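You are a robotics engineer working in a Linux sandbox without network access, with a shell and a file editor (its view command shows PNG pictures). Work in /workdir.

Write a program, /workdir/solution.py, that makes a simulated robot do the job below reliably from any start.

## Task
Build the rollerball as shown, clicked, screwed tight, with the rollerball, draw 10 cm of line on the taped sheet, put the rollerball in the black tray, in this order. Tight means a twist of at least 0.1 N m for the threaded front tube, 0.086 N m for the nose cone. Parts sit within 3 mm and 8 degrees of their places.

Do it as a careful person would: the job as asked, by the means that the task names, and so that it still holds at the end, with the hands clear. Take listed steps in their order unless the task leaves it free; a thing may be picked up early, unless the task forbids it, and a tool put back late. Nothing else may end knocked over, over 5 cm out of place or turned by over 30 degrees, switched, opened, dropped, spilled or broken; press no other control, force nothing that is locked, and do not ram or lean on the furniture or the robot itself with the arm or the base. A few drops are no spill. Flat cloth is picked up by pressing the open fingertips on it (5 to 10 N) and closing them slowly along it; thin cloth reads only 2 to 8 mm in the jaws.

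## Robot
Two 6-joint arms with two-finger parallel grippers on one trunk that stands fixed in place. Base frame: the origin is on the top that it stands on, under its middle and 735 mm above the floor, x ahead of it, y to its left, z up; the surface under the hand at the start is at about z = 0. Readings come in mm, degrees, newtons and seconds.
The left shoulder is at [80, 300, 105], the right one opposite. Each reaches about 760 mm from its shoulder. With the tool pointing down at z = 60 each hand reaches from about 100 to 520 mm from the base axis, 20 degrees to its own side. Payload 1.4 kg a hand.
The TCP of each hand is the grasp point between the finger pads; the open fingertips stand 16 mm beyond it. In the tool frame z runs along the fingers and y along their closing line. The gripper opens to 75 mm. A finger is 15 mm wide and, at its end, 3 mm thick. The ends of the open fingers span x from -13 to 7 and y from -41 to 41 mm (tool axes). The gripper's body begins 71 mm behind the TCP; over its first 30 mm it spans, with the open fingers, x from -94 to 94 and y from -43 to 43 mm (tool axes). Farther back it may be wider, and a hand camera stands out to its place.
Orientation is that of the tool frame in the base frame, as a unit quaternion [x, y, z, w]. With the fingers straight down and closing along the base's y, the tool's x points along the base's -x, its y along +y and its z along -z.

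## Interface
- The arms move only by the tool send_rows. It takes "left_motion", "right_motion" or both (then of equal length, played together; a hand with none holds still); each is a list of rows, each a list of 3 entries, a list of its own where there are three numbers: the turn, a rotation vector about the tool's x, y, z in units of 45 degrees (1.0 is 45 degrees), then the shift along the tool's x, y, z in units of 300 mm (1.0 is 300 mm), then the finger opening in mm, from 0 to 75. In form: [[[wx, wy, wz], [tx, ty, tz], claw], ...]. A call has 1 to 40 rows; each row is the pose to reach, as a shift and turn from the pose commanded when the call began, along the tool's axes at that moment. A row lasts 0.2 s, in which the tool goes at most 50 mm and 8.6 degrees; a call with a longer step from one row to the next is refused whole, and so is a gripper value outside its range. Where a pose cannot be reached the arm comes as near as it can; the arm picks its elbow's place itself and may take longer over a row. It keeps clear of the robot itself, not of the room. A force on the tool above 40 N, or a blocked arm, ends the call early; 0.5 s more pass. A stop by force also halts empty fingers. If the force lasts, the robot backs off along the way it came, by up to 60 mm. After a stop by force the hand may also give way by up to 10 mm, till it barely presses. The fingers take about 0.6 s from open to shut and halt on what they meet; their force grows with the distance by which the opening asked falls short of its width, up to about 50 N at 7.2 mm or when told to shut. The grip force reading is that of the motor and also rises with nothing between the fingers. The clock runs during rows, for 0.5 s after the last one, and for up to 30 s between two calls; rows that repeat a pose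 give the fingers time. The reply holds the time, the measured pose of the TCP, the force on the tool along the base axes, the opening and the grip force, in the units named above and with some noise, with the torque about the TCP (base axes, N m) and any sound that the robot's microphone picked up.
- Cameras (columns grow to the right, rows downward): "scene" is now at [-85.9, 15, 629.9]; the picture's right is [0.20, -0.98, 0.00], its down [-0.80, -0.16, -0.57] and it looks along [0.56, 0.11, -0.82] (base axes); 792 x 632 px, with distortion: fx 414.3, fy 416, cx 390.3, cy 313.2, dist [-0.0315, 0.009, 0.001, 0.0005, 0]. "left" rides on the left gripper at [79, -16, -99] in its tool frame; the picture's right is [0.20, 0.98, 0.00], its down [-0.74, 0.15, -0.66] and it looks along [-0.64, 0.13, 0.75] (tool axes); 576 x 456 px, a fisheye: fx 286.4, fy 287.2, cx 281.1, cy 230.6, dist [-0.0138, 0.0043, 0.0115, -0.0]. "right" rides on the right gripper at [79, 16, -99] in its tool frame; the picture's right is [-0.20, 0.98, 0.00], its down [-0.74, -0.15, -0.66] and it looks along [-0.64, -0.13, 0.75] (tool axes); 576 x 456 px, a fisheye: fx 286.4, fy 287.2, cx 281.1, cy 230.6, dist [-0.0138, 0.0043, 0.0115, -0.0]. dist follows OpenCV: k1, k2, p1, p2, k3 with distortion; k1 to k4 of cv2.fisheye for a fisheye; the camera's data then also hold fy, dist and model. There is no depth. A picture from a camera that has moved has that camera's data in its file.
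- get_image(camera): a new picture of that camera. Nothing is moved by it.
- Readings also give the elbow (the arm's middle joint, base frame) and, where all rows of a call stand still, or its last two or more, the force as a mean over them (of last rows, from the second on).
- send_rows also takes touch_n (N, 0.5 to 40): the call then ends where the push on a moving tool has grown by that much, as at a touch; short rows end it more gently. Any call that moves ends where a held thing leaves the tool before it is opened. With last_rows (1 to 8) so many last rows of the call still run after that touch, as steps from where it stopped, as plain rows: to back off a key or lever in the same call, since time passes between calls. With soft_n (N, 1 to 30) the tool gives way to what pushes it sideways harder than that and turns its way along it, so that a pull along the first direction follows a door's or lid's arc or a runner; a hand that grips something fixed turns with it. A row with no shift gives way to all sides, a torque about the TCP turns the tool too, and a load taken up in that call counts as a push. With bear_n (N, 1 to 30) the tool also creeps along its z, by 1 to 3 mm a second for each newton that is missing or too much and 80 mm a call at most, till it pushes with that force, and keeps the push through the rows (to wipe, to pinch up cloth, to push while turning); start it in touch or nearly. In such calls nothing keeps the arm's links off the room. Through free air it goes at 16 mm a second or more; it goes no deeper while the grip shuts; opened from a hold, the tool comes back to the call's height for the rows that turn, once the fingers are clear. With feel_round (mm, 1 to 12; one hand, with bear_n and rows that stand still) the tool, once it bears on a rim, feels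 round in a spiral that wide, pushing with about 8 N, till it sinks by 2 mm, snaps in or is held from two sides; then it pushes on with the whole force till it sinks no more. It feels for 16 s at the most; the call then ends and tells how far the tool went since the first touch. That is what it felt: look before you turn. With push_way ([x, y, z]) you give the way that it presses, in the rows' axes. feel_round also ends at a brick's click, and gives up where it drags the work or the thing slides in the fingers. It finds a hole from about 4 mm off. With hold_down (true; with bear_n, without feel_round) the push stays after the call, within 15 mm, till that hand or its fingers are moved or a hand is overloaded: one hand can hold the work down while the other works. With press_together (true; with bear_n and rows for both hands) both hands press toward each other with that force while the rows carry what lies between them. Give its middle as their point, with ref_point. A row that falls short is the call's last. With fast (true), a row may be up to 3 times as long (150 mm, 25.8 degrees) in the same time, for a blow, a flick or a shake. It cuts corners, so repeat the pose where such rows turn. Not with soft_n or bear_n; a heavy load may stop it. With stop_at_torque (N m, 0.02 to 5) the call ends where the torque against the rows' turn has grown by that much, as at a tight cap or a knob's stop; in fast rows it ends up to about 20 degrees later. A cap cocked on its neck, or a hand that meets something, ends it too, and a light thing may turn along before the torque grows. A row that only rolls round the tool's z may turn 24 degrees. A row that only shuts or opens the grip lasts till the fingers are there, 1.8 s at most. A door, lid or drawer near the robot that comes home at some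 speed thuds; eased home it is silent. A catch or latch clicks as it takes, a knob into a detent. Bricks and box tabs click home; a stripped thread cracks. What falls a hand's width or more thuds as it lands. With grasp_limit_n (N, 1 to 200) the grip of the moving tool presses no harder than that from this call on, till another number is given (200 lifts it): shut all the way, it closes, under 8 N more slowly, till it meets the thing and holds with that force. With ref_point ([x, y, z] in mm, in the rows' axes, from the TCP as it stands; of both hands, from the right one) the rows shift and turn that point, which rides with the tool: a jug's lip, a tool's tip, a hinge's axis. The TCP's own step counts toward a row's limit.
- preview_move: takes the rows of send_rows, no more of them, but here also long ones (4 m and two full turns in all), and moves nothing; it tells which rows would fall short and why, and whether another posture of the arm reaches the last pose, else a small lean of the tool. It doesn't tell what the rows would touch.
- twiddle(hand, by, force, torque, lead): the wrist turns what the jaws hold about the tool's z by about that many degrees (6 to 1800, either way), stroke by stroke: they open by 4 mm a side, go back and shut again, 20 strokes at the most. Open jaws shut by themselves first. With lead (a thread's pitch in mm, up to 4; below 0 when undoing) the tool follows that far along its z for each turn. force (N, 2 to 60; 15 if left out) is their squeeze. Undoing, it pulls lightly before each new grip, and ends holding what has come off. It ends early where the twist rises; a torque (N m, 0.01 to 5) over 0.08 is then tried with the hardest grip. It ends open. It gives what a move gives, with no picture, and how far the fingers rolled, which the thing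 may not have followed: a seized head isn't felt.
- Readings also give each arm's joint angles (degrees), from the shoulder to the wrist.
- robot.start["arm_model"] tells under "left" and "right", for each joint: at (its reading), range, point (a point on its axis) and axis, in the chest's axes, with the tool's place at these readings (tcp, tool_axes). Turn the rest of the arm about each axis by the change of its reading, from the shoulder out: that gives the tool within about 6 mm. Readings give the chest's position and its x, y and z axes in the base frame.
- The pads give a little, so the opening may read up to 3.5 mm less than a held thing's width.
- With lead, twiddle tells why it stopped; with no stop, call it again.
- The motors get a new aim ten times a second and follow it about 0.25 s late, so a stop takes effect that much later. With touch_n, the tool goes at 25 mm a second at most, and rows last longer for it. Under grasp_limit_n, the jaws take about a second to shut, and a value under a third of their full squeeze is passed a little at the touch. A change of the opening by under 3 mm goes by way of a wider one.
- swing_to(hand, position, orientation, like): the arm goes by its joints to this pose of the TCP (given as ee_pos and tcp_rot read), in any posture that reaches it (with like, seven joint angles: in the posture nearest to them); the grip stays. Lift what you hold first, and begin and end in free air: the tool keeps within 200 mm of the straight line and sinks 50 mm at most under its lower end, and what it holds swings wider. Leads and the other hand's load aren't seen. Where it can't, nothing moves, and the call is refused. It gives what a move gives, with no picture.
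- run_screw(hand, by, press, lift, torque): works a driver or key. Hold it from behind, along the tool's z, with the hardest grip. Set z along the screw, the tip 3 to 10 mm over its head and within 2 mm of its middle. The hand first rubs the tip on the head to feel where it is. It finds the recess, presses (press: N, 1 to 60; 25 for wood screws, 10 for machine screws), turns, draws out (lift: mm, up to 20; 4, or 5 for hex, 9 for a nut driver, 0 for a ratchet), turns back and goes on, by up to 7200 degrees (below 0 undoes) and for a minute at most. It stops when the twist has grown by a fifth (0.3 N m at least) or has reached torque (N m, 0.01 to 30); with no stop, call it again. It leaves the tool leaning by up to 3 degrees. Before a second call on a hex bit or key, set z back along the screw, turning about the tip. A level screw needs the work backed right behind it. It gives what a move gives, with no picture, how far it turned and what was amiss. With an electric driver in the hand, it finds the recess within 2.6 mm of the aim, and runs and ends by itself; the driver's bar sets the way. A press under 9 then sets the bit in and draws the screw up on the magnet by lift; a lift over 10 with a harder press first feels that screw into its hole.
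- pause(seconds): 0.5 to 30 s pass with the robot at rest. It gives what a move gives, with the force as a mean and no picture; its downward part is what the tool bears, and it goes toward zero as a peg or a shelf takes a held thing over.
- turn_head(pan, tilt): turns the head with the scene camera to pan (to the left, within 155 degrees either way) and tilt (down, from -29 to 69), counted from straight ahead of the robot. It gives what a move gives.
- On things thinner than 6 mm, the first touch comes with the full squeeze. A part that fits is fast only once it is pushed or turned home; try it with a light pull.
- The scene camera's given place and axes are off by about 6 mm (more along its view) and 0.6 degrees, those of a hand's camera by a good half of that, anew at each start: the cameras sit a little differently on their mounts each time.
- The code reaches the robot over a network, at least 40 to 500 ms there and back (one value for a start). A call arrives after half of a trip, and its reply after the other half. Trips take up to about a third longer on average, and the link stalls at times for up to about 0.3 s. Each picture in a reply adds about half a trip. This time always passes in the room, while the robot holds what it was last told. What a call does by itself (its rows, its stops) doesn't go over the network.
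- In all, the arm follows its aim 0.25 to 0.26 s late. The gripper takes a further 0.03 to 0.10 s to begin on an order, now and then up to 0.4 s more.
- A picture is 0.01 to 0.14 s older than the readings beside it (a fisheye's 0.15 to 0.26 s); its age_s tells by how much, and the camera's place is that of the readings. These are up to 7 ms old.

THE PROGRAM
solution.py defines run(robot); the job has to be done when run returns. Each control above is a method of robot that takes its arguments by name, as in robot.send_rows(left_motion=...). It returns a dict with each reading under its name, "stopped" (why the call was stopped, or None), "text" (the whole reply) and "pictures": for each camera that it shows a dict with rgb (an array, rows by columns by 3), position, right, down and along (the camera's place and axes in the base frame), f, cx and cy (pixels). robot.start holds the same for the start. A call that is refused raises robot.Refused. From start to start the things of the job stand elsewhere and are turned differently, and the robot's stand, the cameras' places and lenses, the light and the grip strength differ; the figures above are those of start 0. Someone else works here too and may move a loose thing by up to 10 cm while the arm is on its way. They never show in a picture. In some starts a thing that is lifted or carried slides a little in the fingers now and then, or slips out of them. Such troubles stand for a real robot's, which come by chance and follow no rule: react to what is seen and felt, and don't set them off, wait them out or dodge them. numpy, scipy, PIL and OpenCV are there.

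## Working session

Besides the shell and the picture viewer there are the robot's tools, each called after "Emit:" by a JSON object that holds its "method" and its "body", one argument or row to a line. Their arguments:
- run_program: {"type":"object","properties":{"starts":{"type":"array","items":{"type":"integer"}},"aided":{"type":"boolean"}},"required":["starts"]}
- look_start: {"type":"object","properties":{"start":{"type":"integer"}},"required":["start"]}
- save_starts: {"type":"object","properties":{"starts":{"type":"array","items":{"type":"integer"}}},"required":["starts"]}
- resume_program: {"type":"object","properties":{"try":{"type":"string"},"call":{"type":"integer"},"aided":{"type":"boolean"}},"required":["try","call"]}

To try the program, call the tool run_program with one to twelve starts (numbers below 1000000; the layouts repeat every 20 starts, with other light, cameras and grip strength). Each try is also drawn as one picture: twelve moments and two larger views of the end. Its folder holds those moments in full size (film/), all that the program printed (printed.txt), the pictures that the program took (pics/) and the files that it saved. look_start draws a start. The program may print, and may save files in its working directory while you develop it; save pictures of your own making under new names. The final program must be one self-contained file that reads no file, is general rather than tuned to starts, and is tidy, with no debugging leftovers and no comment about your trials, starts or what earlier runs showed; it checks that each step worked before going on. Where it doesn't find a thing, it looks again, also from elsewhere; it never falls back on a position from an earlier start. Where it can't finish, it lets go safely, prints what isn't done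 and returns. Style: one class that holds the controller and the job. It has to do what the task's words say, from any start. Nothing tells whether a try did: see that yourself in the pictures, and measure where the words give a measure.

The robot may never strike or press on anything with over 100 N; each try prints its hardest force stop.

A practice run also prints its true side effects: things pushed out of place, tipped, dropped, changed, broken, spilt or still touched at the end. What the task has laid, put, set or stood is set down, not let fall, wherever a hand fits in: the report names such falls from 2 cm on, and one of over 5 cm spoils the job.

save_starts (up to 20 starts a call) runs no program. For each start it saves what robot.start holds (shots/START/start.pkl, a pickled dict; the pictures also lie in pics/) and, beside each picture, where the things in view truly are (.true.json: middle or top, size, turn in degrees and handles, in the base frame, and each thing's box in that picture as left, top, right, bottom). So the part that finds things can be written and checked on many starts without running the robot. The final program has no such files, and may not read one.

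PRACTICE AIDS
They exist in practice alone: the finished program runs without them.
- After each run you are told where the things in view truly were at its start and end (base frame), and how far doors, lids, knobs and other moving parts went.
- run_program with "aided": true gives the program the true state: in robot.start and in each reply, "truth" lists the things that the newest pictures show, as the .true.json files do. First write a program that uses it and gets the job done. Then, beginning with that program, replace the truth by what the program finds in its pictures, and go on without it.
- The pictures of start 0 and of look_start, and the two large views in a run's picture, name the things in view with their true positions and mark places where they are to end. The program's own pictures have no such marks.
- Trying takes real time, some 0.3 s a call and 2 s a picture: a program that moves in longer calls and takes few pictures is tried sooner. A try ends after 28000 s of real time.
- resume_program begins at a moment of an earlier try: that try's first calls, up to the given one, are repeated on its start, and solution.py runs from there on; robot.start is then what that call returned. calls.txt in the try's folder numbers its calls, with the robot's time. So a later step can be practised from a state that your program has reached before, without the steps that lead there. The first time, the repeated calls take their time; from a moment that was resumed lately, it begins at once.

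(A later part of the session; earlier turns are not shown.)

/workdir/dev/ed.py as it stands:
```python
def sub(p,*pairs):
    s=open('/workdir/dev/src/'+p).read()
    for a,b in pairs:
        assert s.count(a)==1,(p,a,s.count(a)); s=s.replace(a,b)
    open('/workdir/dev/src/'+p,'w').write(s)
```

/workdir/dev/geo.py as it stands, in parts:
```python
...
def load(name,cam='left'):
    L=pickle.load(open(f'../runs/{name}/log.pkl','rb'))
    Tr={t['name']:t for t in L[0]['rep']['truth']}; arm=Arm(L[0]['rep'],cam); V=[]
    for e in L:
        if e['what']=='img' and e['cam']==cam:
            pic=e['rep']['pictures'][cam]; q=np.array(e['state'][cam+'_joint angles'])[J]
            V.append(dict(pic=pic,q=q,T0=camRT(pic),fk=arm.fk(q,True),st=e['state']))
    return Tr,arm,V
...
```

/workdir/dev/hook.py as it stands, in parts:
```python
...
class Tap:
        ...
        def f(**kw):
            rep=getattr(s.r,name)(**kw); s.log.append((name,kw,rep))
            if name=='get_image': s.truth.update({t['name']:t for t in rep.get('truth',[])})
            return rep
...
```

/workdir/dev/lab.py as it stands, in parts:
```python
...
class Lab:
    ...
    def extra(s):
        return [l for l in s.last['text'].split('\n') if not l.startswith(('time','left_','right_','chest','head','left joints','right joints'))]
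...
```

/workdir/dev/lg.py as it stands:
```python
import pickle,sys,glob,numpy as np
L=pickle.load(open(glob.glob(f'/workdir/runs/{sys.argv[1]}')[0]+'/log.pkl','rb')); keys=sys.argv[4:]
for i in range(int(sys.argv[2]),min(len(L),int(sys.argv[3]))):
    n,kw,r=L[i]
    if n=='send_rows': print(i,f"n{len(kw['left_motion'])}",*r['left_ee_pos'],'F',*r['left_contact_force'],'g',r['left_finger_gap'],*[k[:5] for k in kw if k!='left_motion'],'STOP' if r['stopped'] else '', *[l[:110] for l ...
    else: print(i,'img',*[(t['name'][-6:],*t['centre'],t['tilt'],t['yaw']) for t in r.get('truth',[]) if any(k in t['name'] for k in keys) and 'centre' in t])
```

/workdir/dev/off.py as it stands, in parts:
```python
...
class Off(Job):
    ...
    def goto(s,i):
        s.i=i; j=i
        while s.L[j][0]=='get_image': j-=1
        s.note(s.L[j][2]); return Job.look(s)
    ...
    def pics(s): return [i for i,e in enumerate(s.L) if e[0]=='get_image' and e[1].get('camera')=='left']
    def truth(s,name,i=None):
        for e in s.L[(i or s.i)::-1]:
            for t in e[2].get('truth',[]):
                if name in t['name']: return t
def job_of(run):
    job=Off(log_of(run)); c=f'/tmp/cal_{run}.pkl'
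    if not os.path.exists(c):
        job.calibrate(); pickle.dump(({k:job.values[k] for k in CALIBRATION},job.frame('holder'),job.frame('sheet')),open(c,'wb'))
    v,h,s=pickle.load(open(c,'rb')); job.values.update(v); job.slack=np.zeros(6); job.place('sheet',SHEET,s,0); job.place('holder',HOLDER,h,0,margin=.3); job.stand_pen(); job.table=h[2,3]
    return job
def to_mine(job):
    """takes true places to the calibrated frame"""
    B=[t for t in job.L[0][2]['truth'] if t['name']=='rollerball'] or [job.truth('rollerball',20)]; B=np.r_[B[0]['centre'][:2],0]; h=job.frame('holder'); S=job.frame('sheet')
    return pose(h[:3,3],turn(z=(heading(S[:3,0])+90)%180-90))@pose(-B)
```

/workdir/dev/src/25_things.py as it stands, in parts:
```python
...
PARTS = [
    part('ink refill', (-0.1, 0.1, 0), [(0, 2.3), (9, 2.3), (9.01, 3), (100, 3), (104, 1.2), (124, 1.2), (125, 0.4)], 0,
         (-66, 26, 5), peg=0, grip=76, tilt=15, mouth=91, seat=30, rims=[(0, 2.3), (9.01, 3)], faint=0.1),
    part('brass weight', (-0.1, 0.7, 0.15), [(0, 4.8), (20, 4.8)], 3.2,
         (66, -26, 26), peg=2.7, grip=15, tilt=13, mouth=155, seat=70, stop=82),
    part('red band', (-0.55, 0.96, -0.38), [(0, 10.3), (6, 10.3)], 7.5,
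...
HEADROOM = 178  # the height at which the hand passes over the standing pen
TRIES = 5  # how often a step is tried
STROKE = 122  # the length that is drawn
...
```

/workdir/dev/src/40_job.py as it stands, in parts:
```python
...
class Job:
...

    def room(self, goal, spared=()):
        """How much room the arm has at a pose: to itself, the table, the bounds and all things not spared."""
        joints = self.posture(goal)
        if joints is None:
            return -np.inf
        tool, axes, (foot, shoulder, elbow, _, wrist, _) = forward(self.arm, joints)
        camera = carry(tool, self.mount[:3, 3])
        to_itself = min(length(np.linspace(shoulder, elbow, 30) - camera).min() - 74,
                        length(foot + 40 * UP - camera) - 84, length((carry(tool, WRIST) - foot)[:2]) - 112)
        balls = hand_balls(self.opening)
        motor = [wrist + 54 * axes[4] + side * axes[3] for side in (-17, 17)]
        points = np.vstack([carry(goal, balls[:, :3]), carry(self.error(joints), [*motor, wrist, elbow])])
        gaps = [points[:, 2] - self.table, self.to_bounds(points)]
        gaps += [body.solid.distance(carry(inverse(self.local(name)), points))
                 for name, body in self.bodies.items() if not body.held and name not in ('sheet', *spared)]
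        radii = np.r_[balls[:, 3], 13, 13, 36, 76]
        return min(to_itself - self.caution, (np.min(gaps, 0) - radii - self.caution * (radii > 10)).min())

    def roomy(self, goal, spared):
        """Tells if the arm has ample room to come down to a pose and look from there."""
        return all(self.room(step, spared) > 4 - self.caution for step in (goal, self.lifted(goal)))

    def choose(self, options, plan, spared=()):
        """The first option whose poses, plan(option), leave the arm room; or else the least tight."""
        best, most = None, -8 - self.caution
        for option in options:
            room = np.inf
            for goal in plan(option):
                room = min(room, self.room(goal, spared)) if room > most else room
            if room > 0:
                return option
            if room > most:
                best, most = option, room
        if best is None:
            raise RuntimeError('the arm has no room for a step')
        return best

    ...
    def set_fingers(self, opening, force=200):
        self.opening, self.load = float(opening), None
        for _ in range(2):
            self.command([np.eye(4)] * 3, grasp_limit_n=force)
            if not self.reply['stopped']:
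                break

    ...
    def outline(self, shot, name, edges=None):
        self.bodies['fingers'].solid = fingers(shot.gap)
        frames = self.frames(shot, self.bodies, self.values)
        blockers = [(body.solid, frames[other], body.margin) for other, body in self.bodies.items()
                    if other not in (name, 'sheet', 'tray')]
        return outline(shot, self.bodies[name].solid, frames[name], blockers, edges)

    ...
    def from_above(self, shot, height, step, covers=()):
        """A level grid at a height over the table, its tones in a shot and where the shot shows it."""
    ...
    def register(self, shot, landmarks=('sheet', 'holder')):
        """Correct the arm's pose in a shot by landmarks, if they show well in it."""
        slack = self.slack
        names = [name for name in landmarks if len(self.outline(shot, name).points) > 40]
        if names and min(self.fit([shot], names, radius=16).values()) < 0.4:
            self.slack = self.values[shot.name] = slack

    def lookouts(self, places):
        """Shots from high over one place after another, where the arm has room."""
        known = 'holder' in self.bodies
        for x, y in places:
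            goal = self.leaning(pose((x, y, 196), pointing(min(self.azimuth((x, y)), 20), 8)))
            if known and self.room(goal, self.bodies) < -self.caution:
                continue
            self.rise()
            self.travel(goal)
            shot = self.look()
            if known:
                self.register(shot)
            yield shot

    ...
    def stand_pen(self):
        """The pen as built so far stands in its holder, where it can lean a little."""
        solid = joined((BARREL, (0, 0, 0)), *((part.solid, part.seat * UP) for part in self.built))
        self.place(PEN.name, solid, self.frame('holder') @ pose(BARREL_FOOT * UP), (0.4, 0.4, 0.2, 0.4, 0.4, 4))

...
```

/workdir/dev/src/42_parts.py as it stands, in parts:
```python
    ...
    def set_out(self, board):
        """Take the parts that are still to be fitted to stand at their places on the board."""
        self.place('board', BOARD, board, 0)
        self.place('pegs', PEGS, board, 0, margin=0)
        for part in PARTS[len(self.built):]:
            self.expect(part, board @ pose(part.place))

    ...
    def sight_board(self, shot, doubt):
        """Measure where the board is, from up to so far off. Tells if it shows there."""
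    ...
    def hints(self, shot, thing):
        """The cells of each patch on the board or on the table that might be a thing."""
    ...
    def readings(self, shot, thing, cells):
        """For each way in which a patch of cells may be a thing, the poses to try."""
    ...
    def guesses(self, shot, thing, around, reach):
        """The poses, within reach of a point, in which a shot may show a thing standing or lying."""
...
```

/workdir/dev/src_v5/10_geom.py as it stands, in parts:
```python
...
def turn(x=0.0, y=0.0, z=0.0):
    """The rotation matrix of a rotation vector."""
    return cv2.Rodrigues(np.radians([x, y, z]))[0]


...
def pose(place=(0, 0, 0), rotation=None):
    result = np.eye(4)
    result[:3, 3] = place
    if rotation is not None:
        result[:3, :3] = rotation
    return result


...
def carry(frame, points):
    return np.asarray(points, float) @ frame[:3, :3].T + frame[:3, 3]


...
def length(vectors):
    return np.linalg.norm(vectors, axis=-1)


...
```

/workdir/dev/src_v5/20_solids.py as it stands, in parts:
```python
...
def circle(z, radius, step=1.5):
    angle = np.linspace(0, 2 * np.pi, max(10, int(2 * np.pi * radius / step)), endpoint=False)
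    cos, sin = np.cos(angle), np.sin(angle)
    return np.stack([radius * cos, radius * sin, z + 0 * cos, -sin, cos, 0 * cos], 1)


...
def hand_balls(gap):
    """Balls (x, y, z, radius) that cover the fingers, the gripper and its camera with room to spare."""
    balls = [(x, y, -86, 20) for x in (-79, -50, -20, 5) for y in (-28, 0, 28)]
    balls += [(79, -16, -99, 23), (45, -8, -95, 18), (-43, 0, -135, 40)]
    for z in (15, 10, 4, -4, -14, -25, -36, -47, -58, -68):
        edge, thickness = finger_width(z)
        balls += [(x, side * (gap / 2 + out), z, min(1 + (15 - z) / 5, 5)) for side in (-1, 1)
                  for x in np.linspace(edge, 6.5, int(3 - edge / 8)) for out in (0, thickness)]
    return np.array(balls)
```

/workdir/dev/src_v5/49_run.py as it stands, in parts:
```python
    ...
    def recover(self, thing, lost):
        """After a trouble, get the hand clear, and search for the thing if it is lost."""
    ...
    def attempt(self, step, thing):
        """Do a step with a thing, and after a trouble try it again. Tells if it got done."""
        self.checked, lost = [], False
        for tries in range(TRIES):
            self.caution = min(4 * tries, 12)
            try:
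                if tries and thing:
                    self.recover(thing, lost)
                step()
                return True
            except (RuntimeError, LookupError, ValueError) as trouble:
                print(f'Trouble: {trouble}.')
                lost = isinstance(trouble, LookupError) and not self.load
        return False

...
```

```bash
cd /workdir/runs; for s in 613 619 601; do echo == $s; grep "inspect\|votes\|Trouble\|NOTE\|efill \[" 037_start$s/out.txt | sed 's/array//g;s/np.float64//g;s/  */ /g' | cut -c1-150 | tail -n +2 | head -$([ $s = 613 ] && echo 14 || echo 30); done; cd ../dev; python3 lg.py 037_start606 313 317
```

```text
== 613
NOTE drop ink refill lift [380. 395. 28.]
Trouble: the ink refill slipped from the fingers.
NOTE recover ink refill c 41 fit 19 
 inspect efill [378. 395. 2.] S 0.05 [([0.27, 0.21, 1.23, 1. ]), ([0.36, 0.21, 1.46, 1. ])]
 votes [(([ 255., -156., 3.]), (0.02))]
 votes [(([ 259., -146., 3.]), (0.12)), (([ 257., -151., 3.]), (0.12)), (([ 273., -151., 3.]), (0.06))]
 inspect efill [ 319. -144. 3.] -180 -0.08 [([0.48, 0.27, 1.7 , 1. ]), ([0.19, 0.33, 1.78, 1. ])]
 inspect efill [ 251. -131. 3.] -1 -0.1 [([0.34, 0.34, 1.36, 1. ]), ([0.33, 0.28, 2.31, 1. ])]
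 inspect efill [ 195. -137. 4.] 2 -0.11 [([0.47, 0.35, 2.23, 1. ]), ([0.3 , 0.29, 2.1 , 1. ])]
 votes [(([ 259., -146., 3.]), (0.04)), (([ 257., -151., 3.]), (0.04)), (([ 271., -146., 3.]), (0.03))]
 votes [(([ 259., -146., 3.]), (0.04)), (([ 260., -151., 3.]), (0.04)), (([ 261., -145., 4.]), (0.03)), (([ 247., -146., 3.]), (0.02))]
Trouble: the ink refill was not found.
NOTE recover ink refill c 81 fit 54 
 inspect efill [378. 395. 2.] S 0.05 [([0.32, 0.23, 1.26, 1. ]), ([0.32, 0.21, 1.42, 1. ])]
== 619
NOTE drop ink refill mid [297. 456. 115.]
Trouble: the ink refill slipped from the fingers.
NOTE recover ink refill c 46 fit 19 
 votes []
 votes [(([285., 103., 3.]), (0.06))]
 votes [(([304., 108., 3.]), (0.16)), (([366., 101., 4.]), (0.0))]
 inspect efill [301. 124. 4.] -5 -0.09 [([0.35, 0.25, 1.73, 1. ]), ([0.33, 0.3 , 2.28, 1. ])]
 inspect efill [369. 108. 4.] -179 -0.14 [([0.53, 0.3 , 2.26, 1. ]), ([0.14, 0.29, 2.22, 1. ])]
 inspect efill [380. 118. 4.] 176 -0.2 [([0.34, 0.32, 2.31, 1. ]), ([0.35, 0.37, 2.33, 1. ])]
 votes [(([304., 108., 3.]), (0.05)), (([366., 101., 4.]), (0.0))]
Trouble: the ink refill was not found.
NOTE recover ink refill c 77 fit 37 
 votes [(([340., 468., 3.]), (0.17))]
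 votes [(([340., 468., 3.]), (0.05))]
 votes [(([340., 468., 3.]), (0.05))]
 votes [(([285., 103., 3.]), (0.05))]
Trouble: the ink refill was not found.
NOTE recover ink refill c 107 fit 49 
 votes []
 votes [(([293., 103., 3.]), (0.02))]
 votes [(([294., 108., 3.]), (0.04))]
Trouble: the ink refill was not found.
NOTE recover ink refill c 128 fit 58 
 votes [(([359., 473., 3.]), (0.21))]
 inspect efill [294. 455. 4.] 15 0.25 [([0.49, 0.22, 0.77, 1. ]), ([0.43, 0.21, 0.37, 1. ])]
NOTE -> [353. 472. 2.] 15 ([358.0, 475.0, 3.0], 90, -74.0)
 efill [ 1.4 1.7 -5.8] [0. 0. 0. 0. 0. 0.] 4.8
 efill [ 1.4 1.8 -6.3] [0. 0. 0. 0. 0. 0.] 4.8
 efill [ 3.5 2.9 -4.1] [0. 0. 0. 0. 0. 0.] 4.8
 efill [-1.7 -2.4 -7.2] [0. 0. 0. 0. 0. 0.] 4.8
== 601
NOTE drop ink refill lift [424. 446. 25.]
Trouble: the hand did not get to its place.
NOTE recover ink refill c 44 fit 20 held
NOTE -> [285. 157. 172.] S ([272.0, 163.0, 154.0], 4, -142.0)
 efill [-6. 8.5 -9.3] [-2.7 0. -1. -0.5 -2.8 -0. ] 4.3
 efill [-4.8 7.1 -8. ] [-0.3 0. 1.2 -0.6 -3.4 -0. ] 4.3
 efill [-8.9 9.4 -9.8] [-2.3 0. 1.7 -0.6 -2.8 -0. ] 4.3
 efill [ -3. 5.6 -11.7] [0. 0. 0. 0. 0. 0.] 4.3
 efill [ -7.3 8.7 -11.6] [-4.1 0. -0.3 -0.4 -2.3 -0. ] 4.3
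Trouble: the ink refill slipped from the fingers.
NOTE recover ink refill c 143 fit 46 
 inspect efill [280. 159. 38.] S -0.09 [([0.13, 0.26, 0.5 , 0.7 ]), ([0.14, 0.27, 0.82, 0.7 ])]
 votes [(([223., 146., 3.]), (0.15)), (([ 313., -101., 3.]), (0.06)), (([ 315., -107., 3.]), (0.05)), (([262., -87., 3.]), (0.0))]
 inspect efill [201. 175. 3.] -53 0.24 [([0.64, 0.27, 1.23, 1. ]), ([0.41, 0.26, 0.47, 1. ])]
 inspect efill [260. 97. 3.] 127 0.12 [([0.53, 0.26, 1.82, 1. ]), ([0.33, 0.24, 0.4 , 1. ])]
NOTE -> [239. 124. 1.] -53 ([228.0, 126.0, 3.0], 90, -143.0)
Trouble: the fingers missed the ink refill.
NOTE recover ink refill c 177 fit 70 
 votes [(([237., 128., 3.]), (0.2)), (([ 308., -107., 3.]), (0.01)), (([ 327., -111., 3.]), (0.0))]
 inspect efill [202. 175. 3.] -53 0.25 [([0.63, 0.27, 1.36, 1. ]), ([0.46, 0.26, 0.53, 1. ])]
 inspect efill [199. 179. 3.] -53 0.24 [([0.59, 0.26, 1.21, 1. ]), ([0.43, 0.25, 0.48, 1. ])]
 inspect efill [268. 85. 3.] 127 0.22 [([0.56, 0.26, 1.08, 1. ]), ([0.4 , 0.25, 0.26, 1. ])]
NOTE -> [239. 124. 1.] -53 ([228.0, 126.0, 3.0], 90, -143.0)
Trouble: the fingers missed the ink refill.
NOTE recover ink refill c 205 fit 88 
 votes [(([ 310., -102., 3.]), (0.01)), (([ 303., -101., 3.]), (0.01)), (([ 301., -137., 3.]), (0.0))]
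 votes [(([305., -96., 2.]), (0.07)), (([ 312., -102., 3.]), (0.07)), (([ 303., -101., 3.]), (0.07)), (([273., -85., 3.]), (0.0))]
 votes [(([338., -96., 2.]), (0.1)), (([314., -96., 3.]), (0.07)), (([ 315., -101., 3.]), (0.07)), (([ 301., -107., 3.]), (0.05))]
Trouble: the ink refill was not found.
313 n4 267.1 170.0 195.7 F -0.5 0.6 -0.7 g 24.0 
314 n5 265.6 163.6 113.7 F -0.5 1.9 28.9 g 24.0 
315 n3 266.2 163.1 112.8 F -1.0 3.4 27.2 g 32.0 grasp 
316 n4 264.3 166.0 188.0 F 0.4 0.3 -0.9 g 32.0 
```

```bash
cd /workdir/dev; cat > t42.py <<'E'
"""true slides: the held thing's true middle in the tool frame, over each unbroken hold"""
import glob,pickle,numpy as np,sys
from scipy.spatial.transform import Rotation as R
names=['ink refill','brass balance weight','red band','threaded front tube','black grip sleeve','white ring','nose cone','rollerball']
tot=0
for d in sorted(glob.glob('/workdir/runs/03[0-6]_*')+glob.glob('/workdir/runs/02[5-9]_*')):
    try: L=pickle.load(open(d+'/log.pkl','rb'))
    except Exception: continue
    holds=[]; cur=None; out=[]
    for i,(n,kw,r) in enumerate(L[1:],1):
        if n!='send_rows': continue
        shut=kw['left_motion'][-1][2]==0
        if not shut: cur=None; continue
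        if cur is None: cur=[]; holds.append(cur)
        T={t['name']:t for t in r.get('truth',[])}
        cur.append((i,np.array(r['left_ee_pos']),R.from_quat(r['left_tcp_rot']).as_matrix(),T,r['left_finger_gap'],abs(r['left_contact_force'][2]),'touch_n' in kw or 'bear_n' in kw))
    for h in holds:
        if len(h)<3 or not h[0][3]: continue
        c=[(np.linalg.norm(np.array(h[1][3][n]['centre'])-h[1][1]),n) for n in names if n in h[1][3]]
        if not c: continue
        n='rollerball' if 16<h[0][4]<18.2 and h[0][0]>300 and h[0][2][2,2]>-.9 and 'rollerball' in h[1][3] and any(x[0]<45 and x[1]=='red band' for x in c) else min(c)[1]
        P=[(x[0],x[2].T@(np.array(x[3][n]['centre'])-x[1]),x[6]) for x in h if n in x[3]]
        if len(P)<2 or np.linalg.norm(P[-1][1]-P[0][1])<0 or np.linalg.norm(h[-1][1]-h[0][1])<20: continue
        tot+=1
        for a,b in zip(P,P[1:]):
            if np.linalg.norm(b[1]-a[1])>5 and not b[2]: out.append((b[0],n[-5:],*(b[1]-a[1]).round().astype(int).tolist()))
    if out: print(d[-12:],out[:5])
print(tot)
E
timeout 570 python3 t42.py | cut -c1-200 | tail -50
```

```text
029_start102 [(37, 'efill', -2, -18, 1), (60, 'eight', -2, -8, 1), (85, ' band', -8, -16, 2), (131, ' tube', -3, -15, 1), (210, 'leeve', -2, -12, 2)]
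029_start104 [(88, ' band', -4, 7, 1), (363, 'rball', -2, 7, -4), (369, 'rball', -4, -2, 5)]
029_start105 [(38, 'efill', 3, 15, -1), (101, ' band', 4, 15, -2), (156, ' tube', 2, 11, 0), (234, 'leeve', 2, 9, 0)]
029_start107 [(38, 'efill', 5, 2, 1), (90, ' band', 4, 3, 2), (130, ' tube', 5, 2, 2), (236, ' ring', 4, 2, 2), (333, ' band', 0, -14, 3)]
029_start110 [(349, 'rball', -3, 4, 0), (370, 'rball', -3, 2, -5), (378, 'rball', 0, -7, 4)]
029_start116 [(160, ' tube', -3, -4, 1)]
029_start118 [(37, 'efill', 0, -11, 0), (64, 'eight', 1, -6, 1), (97, ' band', -1, -10, 1), (149, ' tube', 0, -10, 1), (226, 'leeve', 0, -9, 1)]
029_start119 [(332, 'rball', -5, -4, 3), (333, 'rball', -4, 3, 1), (351, 'rball', 15, -3, 74)]
031_start200 [(37, 'efill', 7, 6, -1)]
031_start201 [(39, 'efill', 2, -7, 0)]
031_start203 [(37, 'efill', -1, 11, 1), (95, 'eight', -1, 6, 0)]
031_start205 [(37, 'efill', 3, 15, -1)]
031_start207 [(36, 'efill', 5, 3, -1), (43, 'efill', -9, -9, 5)]
031_start218 [(40, 'efill', 0, -5, 0)]
031_start233 [(41, 'efill', -3, -9, 3)]
032_start300 [(40, 'efill', 7, 6, 1), (67, 'eight', 4, 5, -1), (95, ' band', 9, 7, -1), (123, ' tube', 5, 5, 0), (197, 'leeve', 4, 4, 0)]
032_start301 [(39, 'efill', 3, -7, -1), (72, 'eight', 0, -6, 1), (104, ' band', -3, -6, 0), (130, ' tube', 0, -6, 1), (205, 'leeve', 1, -7, 1)]
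032_start303 [(38, 'efill', 0, 11, 1), (71, 'eight', 0, 6, 1), (99, ' band', 0, 13, 1), (130, ' tube', -1, 7, 1), (208, 'leeve', 0, 6, 0)]
032_start305 [(39, 'efill', 4, 14, -1), (95, ' band', 4, 16, -1), (122, ' tube', 3, 11, -1), (201, 'leeve', 2, 9, -1), (232, ' ring', 3, 12, -1)]
032_start306 [(328, 'rball', -6, -2, 4), (352, 'rball', -9, -2, 0), (358, 'rball', 5, -3, 1)]
032_start308 [(356, ' band', -4, -5, 2), (378, 'rball', -8, -1, 8), (384, 'rball', 4, 3, -4)]
032_start312 [(88, ' band', -4, 2, 2), (324, 'rball', 6, 7, -5), (349, 'rball', -4, 5, -4), (355, 'rball', -6, -2, 6)]
032_start313 [(38, 'efill', 8, -11, 0), (67, 'eight', -4, -7, 2), (101, ' band', -4, -12, 1), (128, ' tube', -4, -10, 2), (203, 'leeve', -5, -9, 2)]
032_start316 [(290, ' ring', -4, -3, 2)]
032_start318 [(38, 'efill', 0, -12, 0), (69, 'eight', -1, -7, 1), (99, ' band', -2, -11, 0), (131, ' tube', 0, -9, 0), (210, 'leeve', 0, -8, 1)]
032_start319 [(374, 'rball', -6, -5, 2)]
033_start402 [(42, 'efill', -3, -19, 1), (75, 'eight', -3, -8, 0), (118, ' band', -7, -19, 3), (153, ' tube', -4, -16, 1), (238, 'leeve', -2, -12, 0)]
033_start407 [(40, 'efill', 4, -2, -3), (98, ' band', 4, 3, 1), (238, ' ring', 5, 3, 1), (339, ' band', 0, -13, 2), (423, 'rball', -9, 0, 7)]
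033_start409 [(381, 'rball', -8, 2, 4), (432, 'rball', 7, 1, -1), (479, 'rball', 6, 2, -2), (510, 'rball', -5, -2, -1), (518, 'rball', 4, -6, 0)]
033_start410 [(351, 'rball', -4, 4, 0), (398, 'rball', -2, 2, -5), (406, 'rball', 1, -7, 4)]
033_start411 [(42, 'efill', 10, 33, -3), (66, 'eight', 4, 11, -2), (94, ' band', 10, 31, -5), (129, ' tube', 8, 25, -2), (203, 'leeve', 4, 21, -1)]
033_start413 [(38, 'efill', -3, -13, 2), (71, 'eight', -4, -7, 2)]
033_start414 [(40, 'efill', 6, 14, 1), (62, 'eight', 2, 5, 1), (91, ' band', 5, 13, 1), (127, ' tube', 2, 10, 2), (205, 'leeve', 3, 6, 2)]
033_start415 [(40, 'efill', -4, -11, 2), (66, 'eight', -2, -10, 1), (99, ' band', -5, -12, 0), (131, ' tube', -3, -11, 2), (207, 'leeve', -4, -9, 2)]
033_start416 [(431, 'rball', -7, 3, -7), (439, 'rball', -2, -7, 7)]
033_start417 [(339, 'rball', -5, 2, 3), (369, 'rball', 2, -6, 2)]
033_start419 [(352, 'rball', -6, -6, 2), (353, 'rball', -4, 3, 1), (432, 'rball', -3, -5, 0), (440, 'rball', 4, -4, -1), (446, 'rball', -6, 0, 2)]
036_start402 [(40, 'efill', -3, -19, 0), (78, 'eight', -3, -9, 0), (106, ' band', -6, -16, 2), (137, ' tube', -3, -15, 1), (217, 'leeve', -3, -14, 1)]
036_start404 [(94, ' band', -3, 4, 1), (321, 'rball', 4, 1, -5), (364, 'rball', -2, 7, -4), (372, 'rball', -5, -2, 4)]
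036_start409 [(373, 'rball', -8, 2, 4), (389, 'rball', -5, -4, -1), (398, 'rball', 4, -7, 1)]
036_start413 [(39, 'efill', -3, -13, 3), (67, 'eight', -4, -7, 2), (98, ' band', -3, -13, 1), (128, ' tube', -4, -10, 2), (211, 'leeve', -4, -8, 2)]
036_start500 [(39, 'efill', 6, 7, -1), (93, ' band', 7, 8, 0), (122, ' tube', 5, 6, 1), (197, 'leeve', 4, 5, 0), (230, ' ring', 10, 6, -1)]
036_start501 [(40, 'efill', 1, -8, 2), (69, 'eight', 1, -6, 2), (104, ' band', -2, -7, 1), (150, ' tube', 1, -7, 1), (226, 'leeve', 0, -6, 2)]
036_start507 [(38, 'efill', 4, -3, -2), (104, ' band', 5, 3, 1), (243, ' ring', 5, 2, 1), (355, ' band', 0, -13, 3), (371, 'rball', -8, 1, 7)]
036_start510 [(351, 'rball', -3, 4, 0), (368, 'rball', -4, 1, -4), (376, 'rball', 2, -7, 4)]
036_start512 [(98, ' band', -5, 2, 1), (337, 'rball', 8, 7, -5), (353, 'rball', -5, 6, -5), (361, 'rball', -5, -2, 5)]
036_start516 [(379, 'rball', -2, 5, 0), (396, 'rball', -7, 1, -7), (404, 'rball', -1, -6, 5)]
036_start518 [(40, 'efill', 0, -12, 0), (70, 'eight', 0, -7, 1), (111, ' band', -2, -11, -1), (139, ' tube', -1, -10, 1), (215, 'leeve', -2, -8, 1)]
036_start519 [(351, 'rball', -5, -5, 2), (352, 'rball', -4, 3, 2), (368, 'rball', -3, -6, 0), (376, 'rball', 5, -2, -1)]
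435
```

```bash
cd /workdir/dev; python3 - <<'E'
from ed import sub
sub('40_job.py',
('''    def room(self, goal, spared=()):
        """How much room the arm has at a pose: to itself, the table, the bounds and all things not spared."""''',
'''    def room(self, goal, spared=(), extra=0):
        """How much room the arm has at a pose: to itself, the table, the bounds and all things not spared.

        All but the fingers count as thicker by an extra.
        """'''),
("return min(to_itself - self.caution, (np.min(gaps, 0) - radii - self.caution * (radii > 10)).min())","return min(to_itself - extra, (np.min(gaps, 0) - radii - extra * (radii > 10)).min())"),
("self.room(step, spared) > 4 - self.caution for","self.room(step, spared) > 4 for"),
("room = min(room, self.room(goal, spared)) if","room = min(room, self.room(goal, spared, self.caution)) if"),
("self.room(goal, self.bodies) < -self.caution:","self.room(goal, self.bodies) < 0:"),
("self.opening, self.load = float(opening), None","self.opening, self.load = min(float(opening), 75), None"))
sub('20_solids.py',('''        balls += [(x, side * (gap / 2 + out), z, min(1 + (15 - z) / 5, 5)) for side in (-1, 1)
                  for x in np.linspace(edge, 6.5, int(3 - edge / 8)) for out in (0, thickness)]''',
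'''        radius = min(1 + (15 - z) / 5, 5)
        balls += [(x, side * (gap / 2 + out), z, radius) for side in (-1, 1)
                  for x in np.linspace(edge, 6.5, int(3 - edge / 8)) for out in (0, thickness + (5 - radius) * 0.6)]'''))
sub('49_run.py',('''                if tries and thing:
                    self.recover(thing, lost)
''','''                if tries and thing:
                    self.recover(thing, lost)
                lost = False
'''),("lost = isinstance(trouble, LookupError) and not self.load","lost = (lost or isinstance(trouble, LookupError)) and not self.load"))
sub('25_things.py',("TRIES = 5","TRIES = 7"))
E
cat > t43.py <<'E'
from off import *
run='037_start614'; job=job_of(run); M=to_mine(job); P=job.pics(); b=job.truth('board',P[11]); job.built=PARTS[:5]; job.stand_pen(); job.set_out(pose((*carry(M,b['centre'])[:2],job.table),turn(z=b['yaw']))); job.sight_board(job.goto(P[11]),20)
t=PARTS[5]; ims=[]
for i in (307,311):
    s=job.goto(i); job.register(s,['board']); job.from_above(s,0,3)
    for c in job.hints(s,t):
        if length(c.mean(0)[:2]-(274,271))<40: print(i,c.mean(0),len(c),len(job.readings(s,t,c)))
    h=job.has_room; job.has_room=lambda t,f:(print('room',f[:3,3],h(t,f)),h(t,f))[1]
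    print(job.guesses(s,t,np.array([274,271,27.]),22)); del job.has_room
    im=cv2.resize(s.image[...,::-1].astype(np.uint8),None,fx=1.5,fy=1.5)
    for n in('board','pegs'):
        for u in job.outline(s,n).pixels: cv2.circle(im,tuple(np.int32(u*1.5+.5)),1,(0,0,255),-1)
    ims.append(im[::-1,::-1])
cv2.imwrite('/workdir/v/a.png',np.hstack(ims))
E
timeout 500 python3 t43.py
```

```text
307 [244.7  297.51  32.03] 795 0
[]
311 [253.63 275.74  32.03] 442 0
311 [295.76 262.87   6.03] 29 2
[]
```

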